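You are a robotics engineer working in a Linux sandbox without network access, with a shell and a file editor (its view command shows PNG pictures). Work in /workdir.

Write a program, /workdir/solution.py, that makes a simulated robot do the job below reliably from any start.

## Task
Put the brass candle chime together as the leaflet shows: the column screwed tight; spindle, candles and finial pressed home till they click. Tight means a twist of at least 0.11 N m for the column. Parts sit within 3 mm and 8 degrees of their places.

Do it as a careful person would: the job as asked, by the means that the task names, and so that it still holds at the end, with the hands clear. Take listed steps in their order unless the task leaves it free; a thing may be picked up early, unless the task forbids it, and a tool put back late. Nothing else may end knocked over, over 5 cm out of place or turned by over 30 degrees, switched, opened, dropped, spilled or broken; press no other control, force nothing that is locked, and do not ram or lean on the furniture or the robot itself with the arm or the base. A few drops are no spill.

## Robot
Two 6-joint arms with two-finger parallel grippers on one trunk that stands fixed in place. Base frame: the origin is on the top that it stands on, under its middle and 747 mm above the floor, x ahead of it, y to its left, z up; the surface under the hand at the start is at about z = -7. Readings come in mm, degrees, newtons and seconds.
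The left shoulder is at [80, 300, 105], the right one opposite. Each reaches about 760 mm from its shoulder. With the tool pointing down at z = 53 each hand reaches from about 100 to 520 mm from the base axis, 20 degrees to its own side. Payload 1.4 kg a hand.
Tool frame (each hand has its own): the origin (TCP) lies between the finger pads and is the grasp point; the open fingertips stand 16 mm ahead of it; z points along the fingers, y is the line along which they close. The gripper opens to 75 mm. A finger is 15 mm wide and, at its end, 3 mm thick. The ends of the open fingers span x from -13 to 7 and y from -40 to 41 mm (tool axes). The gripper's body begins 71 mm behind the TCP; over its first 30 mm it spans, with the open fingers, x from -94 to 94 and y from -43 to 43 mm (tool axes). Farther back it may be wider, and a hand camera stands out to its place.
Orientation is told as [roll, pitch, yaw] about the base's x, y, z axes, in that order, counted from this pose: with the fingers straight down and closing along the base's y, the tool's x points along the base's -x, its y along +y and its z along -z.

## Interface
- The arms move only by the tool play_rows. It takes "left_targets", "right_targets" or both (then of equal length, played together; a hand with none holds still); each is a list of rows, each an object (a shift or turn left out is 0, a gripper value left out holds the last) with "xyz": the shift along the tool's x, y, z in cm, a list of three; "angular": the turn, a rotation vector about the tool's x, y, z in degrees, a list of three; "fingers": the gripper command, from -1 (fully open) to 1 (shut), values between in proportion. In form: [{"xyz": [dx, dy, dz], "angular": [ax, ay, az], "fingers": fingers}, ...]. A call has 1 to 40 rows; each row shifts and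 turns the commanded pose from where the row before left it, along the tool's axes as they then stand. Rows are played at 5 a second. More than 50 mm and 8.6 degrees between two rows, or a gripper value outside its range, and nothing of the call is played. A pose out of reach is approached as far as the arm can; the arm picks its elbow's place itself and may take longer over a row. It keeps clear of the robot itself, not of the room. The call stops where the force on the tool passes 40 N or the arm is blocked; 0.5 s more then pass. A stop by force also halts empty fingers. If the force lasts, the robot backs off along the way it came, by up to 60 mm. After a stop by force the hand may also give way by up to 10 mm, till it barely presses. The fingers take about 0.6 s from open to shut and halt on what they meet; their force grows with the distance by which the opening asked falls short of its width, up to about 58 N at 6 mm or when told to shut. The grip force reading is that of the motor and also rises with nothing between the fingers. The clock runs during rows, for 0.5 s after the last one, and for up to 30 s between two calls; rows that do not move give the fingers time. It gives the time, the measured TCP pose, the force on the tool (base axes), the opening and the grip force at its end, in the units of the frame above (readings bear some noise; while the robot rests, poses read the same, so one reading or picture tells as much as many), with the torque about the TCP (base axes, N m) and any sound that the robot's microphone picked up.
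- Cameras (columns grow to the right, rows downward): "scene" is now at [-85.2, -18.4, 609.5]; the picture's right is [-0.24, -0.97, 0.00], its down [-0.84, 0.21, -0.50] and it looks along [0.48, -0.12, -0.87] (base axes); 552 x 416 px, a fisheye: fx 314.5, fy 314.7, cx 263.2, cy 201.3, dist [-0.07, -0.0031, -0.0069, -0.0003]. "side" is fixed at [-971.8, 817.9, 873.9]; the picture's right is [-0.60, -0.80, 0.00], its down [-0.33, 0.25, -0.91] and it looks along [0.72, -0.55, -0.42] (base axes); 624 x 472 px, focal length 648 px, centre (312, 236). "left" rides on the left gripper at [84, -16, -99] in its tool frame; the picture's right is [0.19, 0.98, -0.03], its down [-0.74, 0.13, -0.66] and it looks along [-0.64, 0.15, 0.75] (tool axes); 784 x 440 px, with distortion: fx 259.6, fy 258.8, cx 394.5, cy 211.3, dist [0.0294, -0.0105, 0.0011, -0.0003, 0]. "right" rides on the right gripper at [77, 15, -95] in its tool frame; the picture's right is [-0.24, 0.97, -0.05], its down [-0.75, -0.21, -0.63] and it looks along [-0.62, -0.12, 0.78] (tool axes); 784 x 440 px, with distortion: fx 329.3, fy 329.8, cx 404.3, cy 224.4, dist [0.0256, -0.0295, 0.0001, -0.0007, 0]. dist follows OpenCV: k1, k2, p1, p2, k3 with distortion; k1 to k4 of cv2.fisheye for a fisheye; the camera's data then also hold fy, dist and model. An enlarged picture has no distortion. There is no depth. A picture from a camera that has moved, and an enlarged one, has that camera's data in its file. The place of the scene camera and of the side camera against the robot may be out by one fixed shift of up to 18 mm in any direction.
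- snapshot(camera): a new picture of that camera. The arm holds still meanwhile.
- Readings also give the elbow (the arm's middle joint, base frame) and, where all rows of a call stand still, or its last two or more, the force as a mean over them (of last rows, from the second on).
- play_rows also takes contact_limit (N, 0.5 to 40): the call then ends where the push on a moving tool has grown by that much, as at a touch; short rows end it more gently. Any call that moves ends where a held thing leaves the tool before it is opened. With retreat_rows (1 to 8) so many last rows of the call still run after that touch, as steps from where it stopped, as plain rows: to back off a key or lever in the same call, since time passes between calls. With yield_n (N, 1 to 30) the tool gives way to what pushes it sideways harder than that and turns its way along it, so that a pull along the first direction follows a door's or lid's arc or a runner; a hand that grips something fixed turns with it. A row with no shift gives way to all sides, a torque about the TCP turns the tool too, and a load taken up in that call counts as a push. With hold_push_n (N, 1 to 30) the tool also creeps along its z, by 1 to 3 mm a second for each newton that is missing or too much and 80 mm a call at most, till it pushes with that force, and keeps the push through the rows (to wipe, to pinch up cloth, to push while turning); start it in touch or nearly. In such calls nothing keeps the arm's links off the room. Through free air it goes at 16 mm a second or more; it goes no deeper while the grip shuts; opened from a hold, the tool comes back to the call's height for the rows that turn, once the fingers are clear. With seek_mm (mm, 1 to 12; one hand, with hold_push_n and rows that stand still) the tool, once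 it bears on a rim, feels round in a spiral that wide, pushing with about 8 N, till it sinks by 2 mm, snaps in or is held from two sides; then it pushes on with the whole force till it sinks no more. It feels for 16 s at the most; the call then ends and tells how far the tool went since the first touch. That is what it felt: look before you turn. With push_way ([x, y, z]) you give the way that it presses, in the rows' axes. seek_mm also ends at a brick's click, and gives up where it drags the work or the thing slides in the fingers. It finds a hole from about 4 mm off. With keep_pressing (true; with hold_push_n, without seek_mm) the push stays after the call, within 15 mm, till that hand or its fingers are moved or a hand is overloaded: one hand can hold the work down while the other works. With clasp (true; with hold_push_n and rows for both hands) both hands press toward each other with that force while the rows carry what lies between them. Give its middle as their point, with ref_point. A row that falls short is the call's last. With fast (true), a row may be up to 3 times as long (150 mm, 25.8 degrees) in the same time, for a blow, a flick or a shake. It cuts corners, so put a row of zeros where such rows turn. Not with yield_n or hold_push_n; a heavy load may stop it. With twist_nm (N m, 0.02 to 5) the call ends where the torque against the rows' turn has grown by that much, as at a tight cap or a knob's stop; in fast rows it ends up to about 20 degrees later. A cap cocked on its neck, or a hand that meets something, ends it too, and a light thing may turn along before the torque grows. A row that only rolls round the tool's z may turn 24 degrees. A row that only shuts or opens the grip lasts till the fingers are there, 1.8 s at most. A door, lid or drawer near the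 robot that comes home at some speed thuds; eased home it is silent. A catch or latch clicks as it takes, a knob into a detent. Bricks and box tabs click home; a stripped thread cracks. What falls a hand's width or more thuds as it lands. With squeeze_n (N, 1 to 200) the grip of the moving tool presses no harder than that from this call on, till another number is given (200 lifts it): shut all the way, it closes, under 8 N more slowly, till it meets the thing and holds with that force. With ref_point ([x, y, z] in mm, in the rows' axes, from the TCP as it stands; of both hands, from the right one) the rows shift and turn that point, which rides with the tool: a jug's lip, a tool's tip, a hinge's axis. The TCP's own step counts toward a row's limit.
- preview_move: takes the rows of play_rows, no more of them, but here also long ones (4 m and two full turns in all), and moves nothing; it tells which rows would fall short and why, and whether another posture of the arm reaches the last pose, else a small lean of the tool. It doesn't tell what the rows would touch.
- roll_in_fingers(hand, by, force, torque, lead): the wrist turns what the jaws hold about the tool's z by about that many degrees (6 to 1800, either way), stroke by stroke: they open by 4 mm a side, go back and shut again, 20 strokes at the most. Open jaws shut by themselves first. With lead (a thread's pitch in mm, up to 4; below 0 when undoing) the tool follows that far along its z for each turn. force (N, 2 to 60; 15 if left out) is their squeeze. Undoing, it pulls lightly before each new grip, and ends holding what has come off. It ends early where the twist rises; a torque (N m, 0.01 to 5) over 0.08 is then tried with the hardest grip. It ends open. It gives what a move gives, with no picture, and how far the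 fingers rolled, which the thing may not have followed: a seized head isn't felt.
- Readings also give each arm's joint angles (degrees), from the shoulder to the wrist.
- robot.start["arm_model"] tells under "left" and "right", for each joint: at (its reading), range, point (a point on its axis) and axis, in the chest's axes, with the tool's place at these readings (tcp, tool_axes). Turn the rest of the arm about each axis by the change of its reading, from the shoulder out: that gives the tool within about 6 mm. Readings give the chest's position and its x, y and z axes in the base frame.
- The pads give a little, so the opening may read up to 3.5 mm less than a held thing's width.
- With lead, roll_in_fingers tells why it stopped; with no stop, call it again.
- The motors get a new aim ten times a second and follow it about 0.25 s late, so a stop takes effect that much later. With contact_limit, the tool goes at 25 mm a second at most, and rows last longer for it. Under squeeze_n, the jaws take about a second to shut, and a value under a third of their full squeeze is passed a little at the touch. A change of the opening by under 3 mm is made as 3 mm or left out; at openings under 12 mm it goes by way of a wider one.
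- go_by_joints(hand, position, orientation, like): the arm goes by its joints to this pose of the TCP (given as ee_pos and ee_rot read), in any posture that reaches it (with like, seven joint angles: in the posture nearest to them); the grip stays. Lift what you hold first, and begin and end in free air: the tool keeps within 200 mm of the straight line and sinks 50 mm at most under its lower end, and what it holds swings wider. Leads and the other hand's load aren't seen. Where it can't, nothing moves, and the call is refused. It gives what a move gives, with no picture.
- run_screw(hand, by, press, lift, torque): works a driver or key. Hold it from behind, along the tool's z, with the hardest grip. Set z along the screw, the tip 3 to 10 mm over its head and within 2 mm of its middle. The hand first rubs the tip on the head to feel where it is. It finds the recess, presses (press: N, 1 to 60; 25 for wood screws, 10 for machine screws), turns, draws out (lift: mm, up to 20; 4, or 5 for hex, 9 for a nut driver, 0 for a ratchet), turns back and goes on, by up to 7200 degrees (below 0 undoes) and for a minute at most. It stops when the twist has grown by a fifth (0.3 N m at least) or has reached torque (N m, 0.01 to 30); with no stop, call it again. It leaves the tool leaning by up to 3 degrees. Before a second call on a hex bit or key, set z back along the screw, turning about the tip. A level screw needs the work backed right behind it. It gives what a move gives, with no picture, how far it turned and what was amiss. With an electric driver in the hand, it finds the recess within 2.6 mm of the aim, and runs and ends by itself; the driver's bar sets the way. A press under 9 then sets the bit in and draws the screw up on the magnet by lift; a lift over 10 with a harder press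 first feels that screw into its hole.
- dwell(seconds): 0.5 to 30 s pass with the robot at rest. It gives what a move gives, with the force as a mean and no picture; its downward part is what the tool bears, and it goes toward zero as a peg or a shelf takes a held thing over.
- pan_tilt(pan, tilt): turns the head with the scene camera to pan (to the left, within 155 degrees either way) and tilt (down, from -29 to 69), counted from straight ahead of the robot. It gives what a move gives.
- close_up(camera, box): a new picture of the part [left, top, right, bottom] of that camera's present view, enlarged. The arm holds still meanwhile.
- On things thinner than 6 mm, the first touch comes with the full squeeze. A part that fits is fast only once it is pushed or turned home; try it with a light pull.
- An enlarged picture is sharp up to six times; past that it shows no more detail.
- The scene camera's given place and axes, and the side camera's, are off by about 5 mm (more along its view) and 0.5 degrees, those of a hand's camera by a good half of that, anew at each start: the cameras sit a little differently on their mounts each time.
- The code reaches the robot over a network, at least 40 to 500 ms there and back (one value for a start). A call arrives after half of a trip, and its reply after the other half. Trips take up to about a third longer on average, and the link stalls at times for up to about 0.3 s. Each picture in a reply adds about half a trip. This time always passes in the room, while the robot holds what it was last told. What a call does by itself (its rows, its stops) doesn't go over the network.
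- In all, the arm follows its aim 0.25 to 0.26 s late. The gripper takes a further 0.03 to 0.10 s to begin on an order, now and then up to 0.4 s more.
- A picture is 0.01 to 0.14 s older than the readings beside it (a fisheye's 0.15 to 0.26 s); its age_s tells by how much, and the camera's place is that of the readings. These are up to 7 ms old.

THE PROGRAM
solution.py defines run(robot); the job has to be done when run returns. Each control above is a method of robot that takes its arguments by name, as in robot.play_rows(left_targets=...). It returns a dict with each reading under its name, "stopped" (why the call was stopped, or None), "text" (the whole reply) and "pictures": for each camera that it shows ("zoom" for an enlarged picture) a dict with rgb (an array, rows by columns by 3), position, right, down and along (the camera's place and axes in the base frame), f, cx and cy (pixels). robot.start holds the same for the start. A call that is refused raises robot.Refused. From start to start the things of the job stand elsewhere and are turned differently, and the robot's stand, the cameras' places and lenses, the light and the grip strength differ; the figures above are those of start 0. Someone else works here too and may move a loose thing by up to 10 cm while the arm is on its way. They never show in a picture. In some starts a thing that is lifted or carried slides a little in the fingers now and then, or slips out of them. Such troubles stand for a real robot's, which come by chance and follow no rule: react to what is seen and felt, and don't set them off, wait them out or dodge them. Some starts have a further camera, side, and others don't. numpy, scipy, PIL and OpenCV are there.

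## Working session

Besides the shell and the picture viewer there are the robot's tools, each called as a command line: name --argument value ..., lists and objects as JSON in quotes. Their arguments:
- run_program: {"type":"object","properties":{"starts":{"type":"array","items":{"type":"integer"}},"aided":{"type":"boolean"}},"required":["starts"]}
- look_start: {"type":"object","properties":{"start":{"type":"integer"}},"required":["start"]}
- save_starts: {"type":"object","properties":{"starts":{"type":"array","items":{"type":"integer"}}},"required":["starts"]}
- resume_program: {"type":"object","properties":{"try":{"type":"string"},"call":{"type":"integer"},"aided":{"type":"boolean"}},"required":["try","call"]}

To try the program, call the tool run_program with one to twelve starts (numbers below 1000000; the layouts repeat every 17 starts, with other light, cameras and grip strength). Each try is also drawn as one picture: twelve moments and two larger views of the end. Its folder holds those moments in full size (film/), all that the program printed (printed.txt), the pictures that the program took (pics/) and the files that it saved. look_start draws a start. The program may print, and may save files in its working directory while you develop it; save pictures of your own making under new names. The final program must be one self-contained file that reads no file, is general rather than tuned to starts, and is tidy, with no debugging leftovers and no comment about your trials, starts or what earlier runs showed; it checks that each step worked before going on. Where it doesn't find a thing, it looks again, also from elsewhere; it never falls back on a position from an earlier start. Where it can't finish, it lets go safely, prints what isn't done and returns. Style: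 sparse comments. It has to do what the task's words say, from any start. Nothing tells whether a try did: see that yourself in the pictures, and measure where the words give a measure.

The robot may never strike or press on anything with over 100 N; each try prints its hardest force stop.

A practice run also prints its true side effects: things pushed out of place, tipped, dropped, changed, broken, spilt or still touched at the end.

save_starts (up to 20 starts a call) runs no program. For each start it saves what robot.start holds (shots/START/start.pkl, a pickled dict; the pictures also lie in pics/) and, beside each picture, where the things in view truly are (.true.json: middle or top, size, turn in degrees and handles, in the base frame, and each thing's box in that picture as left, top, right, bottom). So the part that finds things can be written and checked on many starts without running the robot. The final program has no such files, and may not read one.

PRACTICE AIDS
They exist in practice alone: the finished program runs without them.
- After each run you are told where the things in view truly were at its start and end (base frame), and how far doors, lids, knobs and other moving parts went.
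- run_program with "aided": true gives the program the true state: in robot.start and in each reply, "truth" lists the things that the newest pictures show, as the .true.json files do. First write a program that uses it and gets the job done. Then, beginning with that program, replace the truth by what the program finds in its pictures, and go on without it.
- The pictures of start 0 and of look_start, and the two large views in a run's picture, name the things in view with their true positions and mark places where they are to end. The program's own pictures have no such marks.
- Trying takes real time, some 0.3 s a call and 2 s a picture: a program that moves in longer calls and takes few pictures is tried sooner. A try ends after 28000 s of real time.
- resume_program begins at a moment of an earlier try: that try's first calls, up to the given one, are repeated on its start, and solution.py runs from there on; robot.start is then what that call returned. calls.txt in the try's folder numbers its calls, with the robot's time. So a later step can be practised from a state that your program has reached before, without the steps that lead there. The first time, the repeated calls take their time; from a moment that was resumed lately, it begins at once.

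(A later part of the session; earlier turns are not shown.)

```bash
cd /workdir && wc -l src/*.py && ls tools exp && cat tools/dev_sol.sh
```

```text
   114 src/a_geom.py
   128 src/b_shape.py
   169 src/c_parts.py
   120 src/d_view.py
    94 src/dev.py
   263 src/e_belief.py
   279 src/f_arm.py
   139 src/g_space.py
    62 src/h_find.py
   319 src/i_cell.py
   163 src/j_plan.py
   130 src/k_work.py
   190 src/l_fit.py
   129 src/m_main.py
  2299 total
exp:
__pycache__
car.pkl
dump.py
fit2.py
fitk.py
fitshape.py
fr.py
fs2.py
grip.py
half.py
kin0.py
meas.py
ref2.py
refine.py
sfm.py
show.py
sights.py
t_batch.py
t_board.py
t_cal.py
t_col.py
t_diag.py
t_diag2.py
t_err.py
t_find.py
t_fric.py
t_guard.py
t_guard2.py
t_ident.py
t_kin.py
t_lag.py
t_leaf.py
t_plan.py
t_probe.py
util.py

tools:
__pycache__
build.py
dev_sol.sh
ed.py
lg.sh
mont.py
plans.sh
rec.py
st.sh
summ.py
world.py
#!/bin/bash
# dev_sol.sh [run call] : writes a dev solution.py (full run or resume)
if [ -z "$1" ]; then body="m_main.run(dev.Tap(robot))"; else body="m_main.work(dev.resume(m_main.Cell,'$1',$2,robot))"; fi
cat > /workdir/solution.py <<EOT
import sys; sys.path.insert(0,'/workdir/src')
import m_main,dev
def run(robot):
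    $body
EOT
```

```bash
cd /workdir && cat src/k_work.py src/m_main.py src/dev.py
```

```text
from j_plan import *  # DEV


# ---------------------------------------------------------------- taking things up and putting them down

def gripping(arm):
    kind = arm.held.kind
    return any(max(band.width - 6, 1) < arm.opening < band.width + 4 for band in kind.bands + kind.handles)


def sliding(shift):
    return spread((shift, 0.05, shift), (0.15, 2.5 * shift, 0.15))


def look_at_load(cell, arm):
    """Sees how the part sits in the hand; it may have slid or swung between the pads."""
    body = arm.held
    for slide in (2, 7):
        body.estimate.loosen(sliding(slide))
        if gripping(arm) and cell.sight(body, cell.look(arm.camera, body), least=0.5, widest=3):
            return
    raise Setback(f'the {body.kind.name} was not seen in the {arm.side} hand')


def look_around(cell, arm, middle):
    """Makes sure that nothing near the middle has been moved."""
    near = [b for b in cell.bodies if b.kind is not LEAFLET and norm(b.middle() - middle) < 130 + b.shape.radius]
    if not cell.check(cell.link.view(arm.camera, middle + ring(130, 0, 24), 30), near):
        raise Setback('something has been moved')


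def reach_for(cell, body, grasp):
    """Brings the open fingers round the body."""
    arm = grasp.arm

    def tool(back):
        return backed(grasp.tool(body), back)

    def look():
        if not cell.sight(body, cell.look(arm.camera, body), widest=3) and not body.fitted:
            body.found = False
            if view := cell.link.view(arm.camera, body.skin(), 30):
                cell.identify(body, view, body.pose())
            raise Setback(f'the {body.kind.name} is not where it was')

    cell.park(cell.other(arm))
    arm.open_to(grasp.band.width + grasp.spare)
    cell.go(arm, arm.solve(tool(HOVER)))
    look()
    look_around(cell, arm, body.middle())
    space = Space(cell, arm, body)
    if min(space.clearance(arm.solve(tool(back)), NIMBLE) for back in (0, 15, 30, 45)) < TIGHT / 2:
        raise Setback(f'there is too little room round the {body.kind.name}')
    arm.settle(tool(24), 2, 2)
    look()
    for within in (1.6, 1.6, 3):
        arm.ease(tool(0), 1.3)
        look()
        dev.log('grasp miss', offset(tool(0), arm.pose())[:3] @ arm.pose()[:3, :3])  # DEV
        if norm(offset(tool(0), arm.pose())[:3]) < within:
            return
    raise Setback(f'the fingers did not get round the {body.kind.name}')


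def take_hold(cell, body, grasp):
    arm = grasp.arm
    reach_for(cell, body, grasp)
    arm.open_to(0)
    dev.log('closed', arm.opening, grasp.band.width, arm.force)  # DEV
    band = pose(p=(*grasp.band.place, grasp.band.height))
    local = inv(arm.pose()) @ body.pose() @ band
    local = pose(swing(local[:3, 2], local[:3, 2] * (1, 0, 1)) @ local[:3, :3], local[:3, 3] * (1, 0, 1)) @ inv(band)
    if body.fitted:
        cell.base.riders.remove(body)
    body.put(arm.pose() @ local, spread((1.2, 0.5, 1.2), (1, 3, 2)), arm)
    arm.held = body
    if not gripping(arm):
        raise Setback(f'the fingers missed the {body.kind.name}')


def pick(cell, body, grasp):
    take_hold(cell, body, grasp)
    local = body.local()  # DEV
    grasp.arm.glide(raised(grasp.arm.pose(), LIFT), 6)
    look_at_load(cell, grasp.arm)
    dev.log('in hand', offset(body.local(), local) / spread(1, 1), grasp.arm.opening)  # DEV


def withdraw(cell, arm, body):
    """Draws the open hand off the body, backward or upward as there is room."""
    T, space = arm.pose(), Space(cell, arm, body)
    ways = [unit(share * UP - (1 - share) * T[:3, 2]) for share in (0, 0.3, 0.5, 0.7, 1)]
    paths = np.array([[shifted(T, way * far * share) for share in (0.3, 0.6, 1)] for far in (HOVER, 25) for way in ways])
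    best = space.cheapest(paths, 0.3 * np.arange(len(paths)))[1]
    arm.glide(backed(T, 25) if best is None else paths[best, -1], 7)


def let_go(cell, arm):
    """Lets the part's weight down, opens the hand and draws it away."""
    body, arm.held = arm.held, None
    arm.follow([arm.angles()] * 2)
    before = arm.pose()  # DEV
    arm.open_to(arm.opening + 0.85 * SPARE)
    dev.log('opened', offset(arm.pose(), before)[:3], arm.force)  # DEV
    withdraw(cell, arm, body)


def put_down(cell, arm, goal):
    body = arm.held
    goal = placing(Space(cell, arm), body, body.local(), arm.opening, goal)[1]
    if goal is None:
        raise Setback(f'the {body.kind.name} cannot be put down there')

    def tool(height):
        return raised(goal, height) @ inv(body.local())

    cell.go(arm, arm.solve(tool(LIFT)))
    look_at_load(cell, arm)
    look_around(cell, arm, goal[:3, 3])
    arm.settle(tool(12), 1.5, 2)
    for height in range(-3, -16, -4):
        before = body.middle()[2]
        arm.glide(tool(height), 4)
        dev.log('down', height, offset(body.pose(), goal) / spread(1, 1), arm.force)  # DEV
        if before - body.middle()[2] < 2:
            break
    cell.set_down(body, body.pose())
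    let_go(cell, arm)
    body.found = bool(cell.sight(body, cell.link.view(arm.camera, body.skin(), 30)))
    dev.log('stands', body.found, dev.off(body))  # DEV
from l_fit import *  # DEV


# ---------------------------------------------------------------- the job

def use_load(cell, arm):
    """Fits the part in the hand if it is due and suitably held, or else puts it where it is easier to take."""
    body, seats, options = arm.held, cell.open_seats(), [present_grasp(arm)]
    if seats[0].kind is body.kind and (k := to_seat(cell, body, body.pose(), seats, options)[2]) is not None:
        fitting = Fitting(cell, arm, seats[k])
        fitting.approach()
        fitting.insert()
        return fitting.finish()
    goal = to_spot(cell, body, options)[2]
    if goal is None:
        raise Setback(f'there is no place for the {body.kind.name}')
    dev.log('PUT', body.kind.name, goal[:3, 3], goal[:3, 2])  # DEV
    put_down(cell, arm, goal)


def refit(cell, body):
    """Takes hold of a part that sits short of home and pushes it again."""
    grasp = to_seat(cell, body, body.pose(), [body.seat])[1]
    if not grasp:
        raise Setback(f'the {body.kind.name} cannot be gripped where it sits')
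    take_hold(cell, body, grasp)
    Fitting(cell, grasp.arm, body.seat).finish()


def boxed_in(cell, body):
    """Whether the growing chime would leave no easy way to take this later part."""
    if norm(body.middle() - cell.base.middle()) > 260:
        return False
    with foreseen(cell, body):
        later = next((grasp.cost for grasp in grasps(cell, body, body.pose()) if grasp.cost < 8), math.inf)
    return later > 8 and any(grasp.cost < 6 for grasp in grasps(cell, body, body.pose(), anyhow=True))


def next_pick(cell):
    """The part to take up next and the grasp for it: to fit it, to put it better, or to get it out of the way."""
    def moving(part):
        return *to_spot(cell, part, list(grasps(cell, part, part.pose(), anyhow=True))), part

    seats = cell.open_seats()
    due, plans = cell.loose(seats[0].kind), []
    others = [b for b in cell.bodies if b.known and not (b.fitted or b.kind.flat or b in due)]
    for body in others:
        if boxed_in(cell, body) and (plan := moving(body))[0] < UNSURE:
            return body, plan[1]
    for body in due:
        if all(plan[0] > 4 for plan in plans):
            plans.append((*to_seat(cell, body, body.pose(), seats), body))
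    for body in due:
        if all(plan[0] > 20 for plan in plans):
            plans.append(moving(body))
    for body in sorted(others, key=lambda b: norm(b.middle() - due[0].middle())):
        if not any(plan[1] for plan in plans) and norm(body.middle() - due[0].middle()) < 70 + body.shape.radius:
            plans.append(moving(body))
    cost, grasp, _, body = min(plans, key=lambda plan: plan[0])
    dev.S['cost'] = cost  # DEV
    if cost == math.inf:
        raise Setback(f'the {body.kind.name} cannot be taken up as it lies')
    return body, grasp


def advance(cell):
    """Does the next thing that the state of the job calls for."""
    if not all(arm.calibrated for arm in cell.arms):
        if not cell.base.known:
            cell.find_missing(cell.panorama())
        return cell.calibrate(next(arm for arm in cell.arms if not arm.calibrated))
    for body in cell.base.riders:
        if not body.secure:
            if not cell.base.known:
                cell.survey(cell.base)
            return (screw_tight if body.seat.finish == 'screw' else refit)(cell, body)
    cell.survey(cell.base, *cell.loose(cell.open_seats()[0].kind))
    dev.checkpoint(cell, 'next ' + cell.open_seats()[0].kind.name)  # DEV
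    arm = next((arm for arm in cell.arms if arm.held), None)
    if arm:
        look_at_load(cell, arm)
    else:
        body, grasp = next_pick(cell)
        dev.log('PLAN', body.kind.name, dev.S.pop('cost', -1), grasp.arm.side, grasp.slant, grasp.band.width, grasp.spare, grasp.cost, dev.off(body))  # DEV
        pick(cell, body, grasp)
    use_load(cell, arm or grasp.arm)


def recover(cell):
    """Gets the hands clear after a setback and notes what has slipped out of them."""
    for arm in cell.arms:
        body = arm.held
        if body and not gripping(arm):
            body.put(body.pose(), spread(30, 30))
            arm.held, body.found = None, False
            arm.open_to(arm.opening + SPARE)
        if Space(cell, arm).clearance(arm.angles()) < 10:
            if arm.held:
                arm.glide(raised(arm.pose(), 20), 5)
            else:
                withdraw(cell, arm, None)


def undone(cell):
    done = [b.seat for b in cell.base.riders if b.secure]
    return [seat.kind.name for seats in STEPS for seat in seats if seat not in done]


def work(cell):
    setbacks = 0
    while undone(cell) and setbacks < 8:
        left = len(undone(cell))
        try:
            if setbacks:
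                recover(cell)
            advance(cell)
        except Setback as setback:
            print('Setback:', setback)
            dev.log('SETBACK', setback)  # DEV
            setbacks += 1
        setbacks *= len(undone(cell)) == left
    if undone(cell):
        print('Not fitted:', ', '.join(undone(cell)))


def run(robot):
    cell = Cell(robot)
    cell.rise()
    work(cell)
"""Development aids; never part of the final program."""
import os,pickle,time,copy,resource
import numpy as np, cv2
cv2.setNumThreads(1)
np.set_printoptions(precision=2,suppress=True,linewidth=200)
S=dict(n=0,k=0,t0=time.time(),truth={},sim=0,out='.',echo=False,views=[],all=[])
def fmt(x):
    if isinstance(x,(float,np.floating)): return '%.2f'%x
    if isinstance(x,(list,tuple)): return '['+' '.join(fmt(y) for y in x)+']'
    return str(x)
def log(*a):
    s='%d|%d|%d '%(S['n'],time.time()-S['t0'],time.process_time())+' '.join(fmt(x) for x in a)
    if S['echo']: print(s)
    else: open(S['out']+'/log.txt','a').write(s+'\n')
def draw(traces):
    ims={}
    for t in traces:
        im=ims.setdefault(id(t.view),np.ascontiguousarray(t.view.rgb[...,::-1]))
        uv=t.pixels(t.body.pose())[0]
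        for a,h in zip(uv,getattr(t,'hits',np.ones(len(uv)))): cv2.circle(im,tuple((a*16).clip(-1e6,1e6).astype(int)),14,(0,255,0) if h else (255,0,255),-1,16,4)
    return list(ims.values())
def off(body):
    """believed middle minus the nearest true one"""
    T=[t for t in S['all'] if t['name'].endswith(body.kind.name)]
    if not T: return '?'
    t=min(T,key=lambda t:np.linalg.norm(body.middle()-t['centre']))
    return 'off %s tilt %.0f/%d'%((body.middle()-t['centre']).round(1),np.degrees(np.arccos(np.clip(body.axis()[2],-1,1))),t['tilt'])
def note(truth):
    if not truth: return
    S['truth']=truth; keep=[]
    for t in S['all']:
        same=[u for u in truth if u['name']==t['name']]
        most={'chime candle':4,'bell':2}.get(t['name'],1)
        if len(same)+sum(u['name']==t['name'] for u in keep)<most and all(np.linalg.norm(np.subtract(u['centre'],t['centre']))>5 for u in same): keep.append(t)
    S['all']=list(truth)+keep
def show(traces,tag,*more):
  for t in traces:
    S['k']+=1; wide=t.scale*t.body.shape.radius<70 or t.view.size[0]>800
    if wide and tag=='sight' and t.support>.55 and len(traces)==1: return
    log(' ',tag,'#%d'%S['k'],'%s/%s:%.2f(%d,%.2f)'%(t.view.camera.name[0],t.body.kind.name[:4]+t.body.kind.name[7:8],t.support,len(t),t.share),*[m.round(1) if isinstance(m,np.ndarray) else m for m in more*(t is traces[-1])])
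    os.makedirs(S['out']+'/dbg',exist_ok=True)
    if S.get('cell') and t.support>.5 and t.view.camera.carrier and t.body.kind.name in ('candle','carousel','fan wheel','finial','spindle') and os.path.exists('/workdir/v/DUMP'): dump(t)
    cv2.imwrite(S['out']+'/dbg/%04d.jpg'%S['k'],draw([t])[0],[1,85])
class Tap:
    """Counts calls and records replies."""
    def __init__(s,robot):
        s.start=robot.start; s.Refused=robot.Refused; s._r=robot; note(robot.start.get('truth'))
        s._f=open('replies.pkl','wb'); s._rec('start',{},robot.start)
    def _rec(s,name,k,r):
        r=dict(r)
        if 'pictures' in r: r['pictures']={c:dict(p,rgb=p['rgb'].shape) for c,p in r['pictures'].items()}
        pickle.dump((S['n'],name,k,r),s._f); s._f.flush()
    def __getattr__(s,name):
        if name.startswith('_'): raise AttributeError(name)
        def f(**k):
            S['n']+=1
            if S['n']>1500 or os.path.exists('/workdir/v/STOP'): raise SystemError('dev limit')
            try: r=getattr(s._r,name)(**k)
            except s.Refused as e: log('REFUSED',name,e); s._rec(name,k,{'refused':str(e)}); raise
            s._rec(name,k,r)
            note(r.get('truth'))
            odd=[l for l in r['text'].split('\n') if not l.startswith(('left_','right_','time_s','chest','head pan','taken')) and 'joints allow' not in l and 'of its own' not in l]
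            if odd or r['stopped']: log('  >>',name,r['stopped'],odd)
            return r
        return f
def checkpoint(c,tag):
    S['cell']=c
    who=lambda x:None if x is None else (c.arms+c.bodies).index(x)
    import c_parts; seats=sum(c_parts.STEPS,[])
    pickle.dump(dict(saved=c.belief.save(),found=[b.found for b in c.bodies],secure=[b.secure for b in c.bodies],carrier=[who(b.carrier) for b in c.bodies],seat=[b.seat and seats.index(b.seat) for b in c.bodies],riders=[who(b) for b in c.base.riders],
      clutter=c.clutter,arms=[(a.aim,a.trim,who(a.held),a.calibrated) for a in c.arms],reading={k:v for k,v in c.link.reading.items() if k!='pictures'},all=S['all'],first=S.get('first',os.getcwd())),open('ck%d.pkl'%S['n'],'wb'))
    log('CHECKPOINT',tag)
def resume(Cell,run,n,robot=None):
    import sys,c_parts; sys.path.insert(0,'/workdir/tools'); import rec
    W=pickle.load(open('/workdir/runs/%s/ck%d.pkl'%(run,n),'rb')); c=Cell(rec.Replay(W['first'],False)); who=lambda i:None if i is None else (c.arms+c.bodies)[i]; seats=sum(c_parts.STEPS,[])
    c.link.reading=W['reading']
    for a,(aim,trim,held,cal) in zip(c.arms,W['arms']): a.read(); a.aim,a.trim,a.held,a.calibrated=aim,trim,who(held),cal
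    c.belief.restore(W['saved']); c.clutter=W['clutter']; c.base.riders=[who(i) for i in W['riders']]
    for b,f,k,s in zip(c.bodies,W['found'],W['carrier'],W['seat']): b.found,b.carrier,b.seat=f,who(k),None if s is None else seats[s]
    for b,s in zip(c.bodies,W.get('secure',())): b.secure=s
    S.update(n=n,all=W['all'],first=W['first'])
    if robot: c.link.robot=Tap(robot)
    return c
def mem(): return resource.getrusage(resource.RUSAGE_SELF).ru_maxrss//1024
def rel(body):
    """true middle of the nearest thing of that kind against the base's axis and foot"""
    T=[t for t in S['all'] if t['name'].endswith(body.kind.name)]; B=[t for t in S['all'] if t['name']=='chime base']
    if not T or not B: return '?'
    t=min(T,key=lambda t:np.linalg.norm(body.middle()-t['centre'])); b=B[0]
    return 'true r%.0f h%.0f y%.0f t%d'%(np.linalg.norm(np.subtract(t['centre'],b['centre'])[:2]),t['foot_top_z'][0]-b['foot_top_z'][0],t['yaw'],t['tilt'])
def dump(t):
    from e_belief import inv,apply,unhidden
    C=inv(t.view.camera.pose()); b=t.body; hid=~unhidden(apply(C@b.pose(),b.shape.skin),np.zeros(3),[(s,C@T) for s,T in S['cell'].solids([b])])
    pickle.dump(dict(M=C@b.pose(),f=t.view.f,centre=t.view.centre,png=cv2.imencode('.png',t.view.rgb)[1],hidden=b.shape.skin[hid],shown=b.shape.skin[~hid],held=b.carrier is t.view.camera.carrier),open('/workdir/v/sights/%s_%s_%04d.pkl'%(b.kind.name.replace(' ',''),os.path.basename(os.getcwd()),S['k']),'wb'))
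```

```bash
cd /workdir && cat src/a_geom.py src/b_shape.py src/c_parts.py
```

```text
"""Puts the brass candle chime together with two arms, guided by their cameras and the head's."""
import itertools
import math
import re
from contextlib import contextmanager
from dataclasses import dataclass
from functools import cached_property

import cv2
import numpy as np
from scipy import ndimage
from scipy.linalg import block_diag
from scipy.sparse.csgraph import dijkstra
from scipy.spatial import ConvexHull, cKDTree
from scipy.spatial.transform import Rotation

X, Y, UP = np.eye(3)
RAD = math.pi / 180
norm = np.linalg.norm


# ---------------------------------------------------------------- geometry

def unit(v):
    v = np.asarray(v, float)
    return v / np.maximum(norm(v, axis=-1, keepdims=True), 1e-12)


def rot(vector):
    return cv2.Rodrigues(np.asarray(vector, float))[0]


def rotvec(R):
    return Rotation.from_matrix(R).as_rotvec()


def pose(R=None, p=(0, 0, 0)):
    T = np.eye(4)
    if R is not None:
        T[:3, :3] = R
    T[:3, 3] = p
    return T


def spin(axis, degrees):
    a = np.asarray(degrees, float) * RAD
    T = np.zeros((*a.shape, 4, 4))
    i, j = (axis + 1) % 3, (axis + 2) % 3
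    T[..., axis, axis] = T[..., 3, 3] = 1
    T[..., i, i] = T[..., j, j] = np.cos(a)
    T[..., j, i] = np.sin(a)
    T[..., i, j] = -T[..., j, i]
    return T


def inv(T):
    return pose(T[:3, :3].T, -T[:3, :3].T @ T[:3, 3])


def apply(T, points):
    return np.asarray(points, float) @ T[:3, :3].T + T[:3, 3]


def shifted(T, shift):
    return pose(T[:3, :3], T[:3, 3] + shift)


def nudged(T, step):
    """T shifted by step[:3] and turned about its own origin by step[3:], both in base axes."""
    return pose(rot(step[3:]) @ T[:3, :3], T[:3, 3] + step[:3])


def offset(T, origin):
    return np.r_[T[:3, 3] - origin[:3, 3], rotvec(T[:3, :3] @ origin[:3, :3].T)]


def line(a, b, step):
    gap = offset(b, a)
    count = int(max(norm(gap[:3]), 150 * norm(gap[3:])) / step) + 1
    return np.array([nudged(a, gap * (k + 1) / count) for k in range(count)])


def angle(a, b):
    return math.degrees(math.acos(np.clip(unit(a) @ unit(b), -1, 1)))


def swing(a, b):
    """The least turn that takes direction a to b."""
    return rot(unit(np.cross(a, b)) * angle(a, b) * RAD)


def backed(T, distance):
    return T @ pose(p=-distance * UP)


def raised(T, height):
    return pose(p=height * UP) @ T


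def realigned(T, true):
    """The pose true, turned about its own axis to be as like T as may be."""
    return pose(swing(T[:3, 2], true[:3, 2]) @ T[:3, :3], true[:3, 3])


def frame(z, x=X):
    z = unit(z)
    if norm(np.cross(z, x)) < 1e-3:
        x = np.roll(z, 1) * (1, -1, 1) + 0.1 * Y
    y = unit(np.cross(z, x))
    return np.column_stack([np.cross(y, z), y, z])


def heading(degrees):
    return np.array([math.cos(degrees * RAD), math.sin(degrees * RAD), 0.0])
from a_geom import *  # DEV


# ---------------------------------------------------------------- solids and their outlines

def hull(points):
    planes = ConvexHull(np.asarray(points, float)).equations
    return np.unique(planes.round(5), axis=0)


def box(x, y, z):
    return np.array(list(itertools.product(x, y, z)), float)


def ring(radius, z, count):
    a = (np.arange(count) + 0.5) * 2 * math.pi / count
    return np.column_stack([radius * np.cos(a), radius * np.sin(a), np.full(count, float(z))])


def between(a, b, step):
    count = max(1, round(norm(np.subtract(b, a)) / step))
    return np.linspace(a, b, 2 * count + 1)[1::2]


def thinned(points, size):
    return points[np.unique(np.round(points / size), axis=0, return_index=True)[1]]


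class Shape:
    """A solid of turned profiles [(x, y, [(r, z), ...])], flat polygons, convex blocks and bare edges."""

    def __init__(self, lathes=(), plates=(), blocks=(), wires=(), step=1.5):
        edges, sides, cones, skin = [np.zeros((0, 14))], [], [], []
        for x, y, profile in lathes:
            profile, at = np.array(profile, float), np.array([x, y, 0.0])
            along = unit(np.diff(profile, axis=0))
            out = along[:, ::-1] * (1, -1)
            for a, b, n in zip(profile, profile[1:], out):
                for r, z in between(a, b, 1.5 * step):
                    skin.append(at + ring(r, z, int(4 + 3 * r / step)))
                if b[1] > a[1]:
                    cones.append([x, y, *a, *b])
                    sides += [[x, y, *p, *n, way] for p in between(a, b, step) for way in (1, -1)]
            for (r, z), n1, n2, ahead in zip(profile[1:], out, out[1:], along[1:]):
                radial = ring(1, 0, int(np.clip(2 * math.pi * r / step, 12, 90)))
                flags = np.tile([ahead @ n1 < 0, n1 @ n2 < 0.65], (len(radial), 1))
                edges.append(np.hstack([at + r * radial + z * UP, np.cross(UP, radial),
                                        n1[0] * radial + n1[1] * UP, n2[0] * radial + n2[1] * UP, flags]))
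        self.blocks = [hull(b) for b in blocks]
        self.corners = np.vstack([np.zeros((0, 3)), *blocks])
        for corners, planes in zip(blocks, self.blocks):
            chords = np.vstack([corners] + [between(a, b, 12) for a, b in itertools.combinations(corners, 2)])
            skin.append(thinned(chords[(chords @ planes[:, :3].T + planes[:, 3]).max(1) > -1], 14))
        for corners in plates:
            corners = np.array(corners, float)
            middle = corners.mean(0)
            face = unit(np.cross(corners[0] - middle, corners[1] - middle))
            self.blocks.append(hull(np.vstack([corners + 0.1 * face, corners - 0.1 * face])))
            for a, b in zip(corners, np.roll(corners, -1, 0)):
                out = 0.001 * unit(np.cross(b - a, face))
                rim = between(a, b, step)
                edges.append([[*p, *unit(b - a), *(out + face), *(out - face), 1, 1] for p in rim])
                skin += [middle + share * (rim[::2] - middle) for share in (0.5, 0.9)] + [[a]]
        for a, b in itertools.chain(*map(itertools.pairwise, wires)):
            across, _, along = frame(np.subtract(b, a)).T
            edges.append([[*p, *along, *across, *-across, 1, 1] for p in between(a, b, step)])
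        self.edges, self.sides = np.vstack(edges), np.reshape(sides, (-1, 7))
        skin = np.vstack([self.corners, self.edges[:, :3], *skin])
        self.cones, self.skin = np.reshape(cones, (-1, 6)), thinned(skin, 2 + 1.5 * step)
        self.middle = (skin.min(0) + skin.max(0)) / 2
        self.radius = norm(skin - self.middle, axis=1).max()
        self.cage = box(*zip(skin.min(0), skin.max(0)))

    @cached_property
    def faces(self):
        most = max(len(b) for b in self.blocks)
        return np.stack([np.resize(b, (most, 4)) for b in self.blocks], 1).astype(np.float32)

    def distance(self, points):
        """No more than each point's distance from the blocks; below 0 inside."""
        faces = self.faces.reshape(-1, 4)
        heights = faces[:, :3] @ points.T.astype(np.float32) + faces[:, 3:]
        return heights.reshape(*self.faces.shape[:2], -1).max(0).min(0)

    def hides(self, points, eye):
        """Which of the points this solid hides from the eye."""
        hidden = np.zeros(len(points), bool)
        d = eye - points
        t = np.clip(((self.middle - points) * d).sum(1) / (d * d).sum(1), 0, 1)
        near = np.flatnonzero(norm(points + t[:, None] * d - self.middle, axis=1) < self.radius)
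        if not len(near):
            return hidden
        p, d = points[near], d[near] + 1e-7
        if len(self.cones):
            x, y, r0, z0, r1, z1 = self.cones.T
            ta, tb = (z0 - p[:, 2:]) / d[:, 2:], (z1 - p[:, 2:]) / d[:, 2:]
            first, last = np.maximum(np.minimum(ta, tb), 0), np.minimum(np.maximum(ta, tb), 1)
            slope = (r1 - r0) / (z1 - z0)
            px, py, r, dr = p[:, :1] - x, p[:, 1:2] - y, r0 + slope * (p[:, 2:] - z0), slope * d[:, 2:]
            a = d[:, :1] ** 2 + d[:, 1:2] ** 2 - dr * dr
            b, c = px * d[:, :1] + py * d[:, 1:2] - r * dr, px * px + py * py - r * r
            t = np.where(a > 0, np.clip(-b / a, first, last), np.where(a * (first + last) + 2 * b > 0, first, last))
            hidden[near] = ((first < last) & ((a * t + 2 * b) * t + c < 0)).any(1)
        for planes in self.blocks:
            if (planes @ (*eye, 1)).max() < 0:
                continue
            rate = d @ planes[:, :3].T
            t = -(p @ planes[:, :3].T + planes[:, 3]) / rate
            hidden[near] |= np.where(rate < 0, t, 0).max(1, initial=0) < np.where(rate > 0, t, 1).min(1, initial=1)
        return hidden

    def outline(self, eye):
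        """Points on the edges that the eye sees: place, tangent, outward normal, whether on the rim."""
        e = self.edges
        sight = eye - e[:, :3]
        f1, f2 = (sight * e[:, 6:9]).sum(1) > 0, (sight * e[:, 9:12]).sum(1) > 0
        rim = (e[:, 12] > 0) & (f1 != f2)
        keep = rim | (e[:, 13] > 0) & f1 & f2
        e, rim = e[keep], rim[keep]
        x, y, r, z, nr, nz, way = self.sides.T
        cos = (nr * r - nz * (eye[2] - z)) / (nr * np.hypot(eye[0] - x, eye[1] - y) + 1e-9)
        a = np.arctan2(eye[1] - y, eye[0] - x) + way * np.arccos(np.clip(cos, -1, 1))
        c, s = np.cos(a), np.sin(a)
        side = np.column_stack([x + r * c, y + r * s, z, -nz * c, -nz * s, nr, nr * c, nr * s, nz])[abs(cos) < 0.98]
        found = np.vstack([np.hstack([e[:, :6], unit(e[:, 6:9] + e[:, 9:12])]), side])
        rim = np.r_[rim, np.ones(len(side), bool)]
        seen = ~self.hides(found[:, :3] + 0.12 * found[:, 6:], eye)
        return found[seen, :3], found[seen, 3:6], found[seen, 6:], rim[seen]
from b_shape import *  # DEV


# ---------------------------------------------------------------- the kit

POSTS = [(54.1, 0), (-54.1, 0)]
CUPS = [(x, y) for x in (44.1, -44.1) for y in (44.1, -44.1)]
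PLATE_Z, STUD_Z, CUP_Z, SHOULDER_Z, PIN_Z = 12, 26, 27.6, 85, 100
STRIKERS = [(15, 26), (-30, 0), (15, -26)]
BOARD_Z, SPINDLE_HOLDERS = 8, [(-81, 75), (81, -75)]
TIGHT_TWIST = 0.11


def turned(*profile):
    return [(0, 0, profile)]


def around(corners, count):
    return [np.array(corners) @ rot(UP * 2 * math.pi * k / count).T for k in range(count)]


def board(x, y, pins=()):
    return Shape([(*p, [(4, BOARD_Z), (2.5, BOARD_Z), (2.5, 17), (0, 17)]) for p in pins],
                 wires=[box((x, -x), (y, -y), [BOARD_Z])[[0, 1, 3, 2, 0]]], step=4)


@dataclass
class Band:
    """A place to grip: its height, the lowest height for the fingertips, its width and where its axis stands."""
    height: float
    lowest: float
    width: float
    place: tuple = (0, 0)


@dataclass(eq=False)
class Kind:
    """A sort of thing; heights count along its axis from its lower end."""
    name: str
    colour: str
    shape: Shape
    period: float = 0       # turn about the axis after which it looks the same; 0 if round
    rests: tuple = (0,)     # tilts in which it may lie, the likeliest first
    mouth: float = 0        # height at which it meets its mate
    bands: tuple = ()       # where to grip it for fitting
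    handles: tuple = ()     # where else to grip it for moving
    weight: float = 0.2     # newtons

    @property
    def flat(self):
        return self.shape.radius > 90

    def lean(self, T):
        """By about how many degrees the edge of a board may tip it; what stands tall would fall over."""
        width, _, height = np.ptp(self.shape.cage, axis=0)
        return 0.01 if self.flat else 1 if height * abs(T[2, 2]) > 3 * width else 260 / self.shape.radius

    def rest_near(self, T):
        return min(self.rests, key=lambda rest: abs(rest - angle(T[:3, 2], UP)))

    def odds(self, T):
        return 1 if self.rest_near(T) == self.rests[0] else 0.85

    def attitudes(self, tilt):
        step = np.clip(420 / self.shape.radius, 2.5, 15)
        yaws = np.arange(0, 360 if tilt % 180 else self.period or 1, step)
        rolls = {0, self.period / 2} if tilt % 180 else {0}
        return [spin(2, yaw) @ spin(1, tilt) @ spin(2, roll) @ pose(p=-self.shape.middle)
                for yaw in yaws for roll in rolls]


BASE = Kind('base', 'brass', Shape(
    turned((0, 0), (82, 0), (82, 7.4), (78.8, 10.4), (0, PLATE_Z))
    + turned((4, PLATE_Z), (2.9, PLATE_Z), (2.9, 24.5), (1.8, STUD_Z), (0, STUD_Z))
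    + [(*p, [(9, 11.6), (6.8, 11.6), (3.9, 19.6), (3.9, SHOULDER_Z), (1.9, SHOULDER_Z), (1.9, 97.4), (0.85, PIN_Z),
             (0, PIN_Z)]) for p in POSTS]
    + [(*p, [(13, 11.3), (16, 12.3), (9.3, 12.5), (9.3, CUP_Z), (6.15, CUP_Z), (6.15, PLATE_Z)]) for p in CUPS],
    step=2), period=180)
COLUMN = Kind('column', 'brass', Shape(turned(
    (3.3, 3), (3.3, 0), (11.95, 0), (11.95, 15.6), (10.8, 15.6), (5.8, 24.3), (7.85, 35.4), (6, 45.6), (10.5, 52),
    (12.3, 52), (12.3, 67), (7.45, 67), (7.45, 85), (2.7, 85), (2.7, 82))),
    rests=(89, 0, 180), bands=(Band(77, 69.5, 15), Band(59.5, 30, 24.6)), handles=(Band(8, 1, 24),), weight=2.1)
SPINDLE = Kind('spindle', 'grey', Shape(turned(
    (0, 0), (1.1, 0), (2.5, 3), (2.5, 18), (7, 18), (7, 31), (6.3, 31.8), (2.5, 31.8), (2.5, 111), (1.1, 114),
    (0, 114))),
    rests=(0, 93), bands=(Band(27, 20.5, 14),), handles=(Band(70, 40, 5),))
BELL = Kind('bell', 'grey', Shape(turned(
    (0, 0), (19, 0), (17.6, 7.6), (14.1, 12.1), (10.1, 15.2), (5.9, 16.9), (5.9, 30), (2.3, 30), (2.3, 27)), step=1),
    rests=(0, 115, 180), mouth=14, bands=(Band(25.5, 19.5, 12),))
CANDLE = Kind('candle', 'red', Shape(turned(
    (0, 0), (4.9, 0), (5.9, 2.6), (5.9, 77.8), (1.95, 85), (0.6, 85), (0.6, 90.8), (0, 90.8))),
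    rests=(0, 90), bands=(Band(65, 42, 12),), handles=(Band(25, 5, 12),))
CAROUSEL = Kind('carousel', 'brass', Shape(
    turned((3.1, 39), (3.1, 36.2), (36, 36.2), (36, 37), (6, 37), (6, 80), (3.1, 80), (3.1, 77))
    + [(*p, [(0, 0), (2.4, 0), (2.4, 5.7), (1, 8), (1, 36)]) for p in STRIKERS],
    around([(29.2, y, z) for y, z in ((-8.5, 37), (8.5, 37), (12.3, 41.6), (-0.8, 61.3), (-12.3, 41.6))], 3)),
    period=120, rests=(0, 123), mouth=36, bands=(Band(70, 55, 12), Band(65, 55, 12)),
    handles=tuple(Band(4, -20, 4.8, p) for p in STRIKERS), weight=0.6)
FAN = Kind('fan wheel', 'brass', Shape(
    turned((2.8, 3), (2.8, 0), (8, 0), (8, 24), (2.8, 24), (2.8, 21)),
    around(np.array([(8, -2.6, 0), (56.7, -17.2, 0), (60.9, -15.9, 0), (65.7, -2, 0), (65.7, 2, 0), (60.9, 15.9, 0),
                     (56.7, 17.2, 0), (8, 2.6, 0)]) @ rot(X * 19.8 * RAD).T + 7.5 * UP, 8), step=2),
    period=45, bands=(Band(19.5, 13.5, 16),))
FINIAL = Kind('finial', 'brass', Shape(turned(
    (2.8, 3), (2.8, 0), (8, 0), (8, 12), (5, 12), (9.4, 17.2), (9.3, 22.7), (6.4, 25.8), (2.9, 29), (1, 36),
    (0, 36)), step=1), rests=(85, 0), bands=(Band(19, 5, 18.8),), handles=(Band(6, 1, 16),))
CANDLE_BOARD = Kind('candle board', 'wood', board(90, 110), period=180)
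PARTS_BOARD = Kind('parts board', 'wood', board(130, 120, [(-80, 0), (80, 0)]), period=180)
HOLDER = np.vstack([ring(13, 16, 16), ring(13, 8, 12), ring(7, 16, 8)])
LEAFLET = Kind('leaflet', 'grey', Shape(
    plates=[[(0, -210, 5), (0, 210, 5), (150, 210, 265), (150, -210, 265)]], step=8), period=360)


@dataclass(eq=False)
class Seat:
    """A part's place on the base; heights are those of its lower end."""
    kind: Kind
    place: tuple
    meet: float             # where it first touches its mate
    home: float
    finish: str

    def pose(self, height=None):
        return pose(p=(*self.place, self.home if height is None else height))


STEPS = [[Seat(COLUMN, (0, 0), STUD_Z, PLATE_Z, 'screw')],
         [Seat(SPINDLE, (0, 0), 97, 79, 'press')],
         [Seat(BELL, p, 86, 71, 'hang') for p in POSTS],
         [Seat(CANDLE, p, CUP_Z, PLATE_Z, 'press') for p in CUPS],
         [Seat(CAROUSEL, (0, 0), 157, 75, 'hang')],
         [Seat(FAN, (0, 0), 193, 155, 'hang')],
         [Seat(FINIAL, (0, 0), 193, 181.3, 'press')]]


# ---------------------------------------------------------------- the robot's build

JOINTS = [((0, 0, 0), 2), ((20, 0, 0), 1), ((0, 0, 264), 1), ((245, 0, 60), 1), ((74, 0, 0), 2), ((0, 0, 0), 0)]
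FLANGE = pose(rot(Y * math.pi / 2), (166.3, 0, -44))
MASSES = np.array([0, 1.47, 0.98, 0.47, 0.4, 0.6])
MASS_CENTRES = np.array([(0, 0, 0), (0, 0, 132), (122, 0, 54), (60, 0, 55), (35, 0, 0), (90, 0, -8)])
STIFFNESS = np.array([80, 80, 80, 10, 10, 10]) * RAD     # N m for each degree that a joint lags
FULL_OPENING = 75
SHOULDER, REACH = (80, 300), 590


def drum(a, b, radius):
    rim = ring(radius * 1.05, 0, 8) @ frame(np.subtract(b, a)).T
    return np.vstack([rim + a, rim + b])


LINK_BLOCKS = [
    [drum((0, 0, -105), (0, 0, 0), 42), drum((20, -42, 0), (20, 42, 0), 36)],
    [box((-28, 28), (-36, 36), (0, 264)), drum((0, -42, 264), (0, 42, 264), 36)],
    [drum((0, 0, 0), (60, 0, 55), 38), box((50, 245), (-32, 32), (35, 85)), drum((245, -36, 60), (245, 36, 60), 32)],
    [box((0, 45), (-38, 38), (-20, 85)), drum((72, 0, 35), (72, 0, 100), 32)],
    [drum((-32, 0, 0), (78, 0, 0), 30)]]
FINGER_BLOCKS = [
    np.array([(x, y, z) for z, back, thick in section for x in (back, 5.5) for y in (0, thick)], float)
    for section in ([(16, -9, 2.5), (-14, -37, 7.5)], [(-14, -37, 7.5), (-42, -66, 19)],
                    [(-42, -66, 19), (-58, -98, 25), (-71, -98, 25)])]
JAW_EDGE = np.array([(-15.5, 0, 3.5), (-5.3, 0, 15.2), (5.5, 0, 15.3), (5.5, 3.1, 15.6), (5.5, 6.1, -4)])
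OPEN_JAWS = Kind('jaws', 'black', Shape(
    wires=[(JAW_EDGE + FULL_OPENING / 2 * Y) * (1, way, 1) for way in (1, -1)], step=0.8))
PALM_BLOCK = box((-98, 7), (-48, 48), (-92, -66))
FIXED = Shape(blocks=[box((18, 102), (180, 402), (-10, 2)), box((18, 102), (-402, -180), (-10, 2)),
                      drum((0, 0, -10), (0, 0, 55), 54), drum((0, 0, 50), (-70, 0, 330), 34)])
GUARDED = Shape(blocks=[np.vstack([ring(r, z, 10) + (68, way * y, 0) for y in (232, 362)
                                   for r, z in ((50, -10), (55, 25), (44, 52), (18, 72))]) for way in (1, -1)])
```

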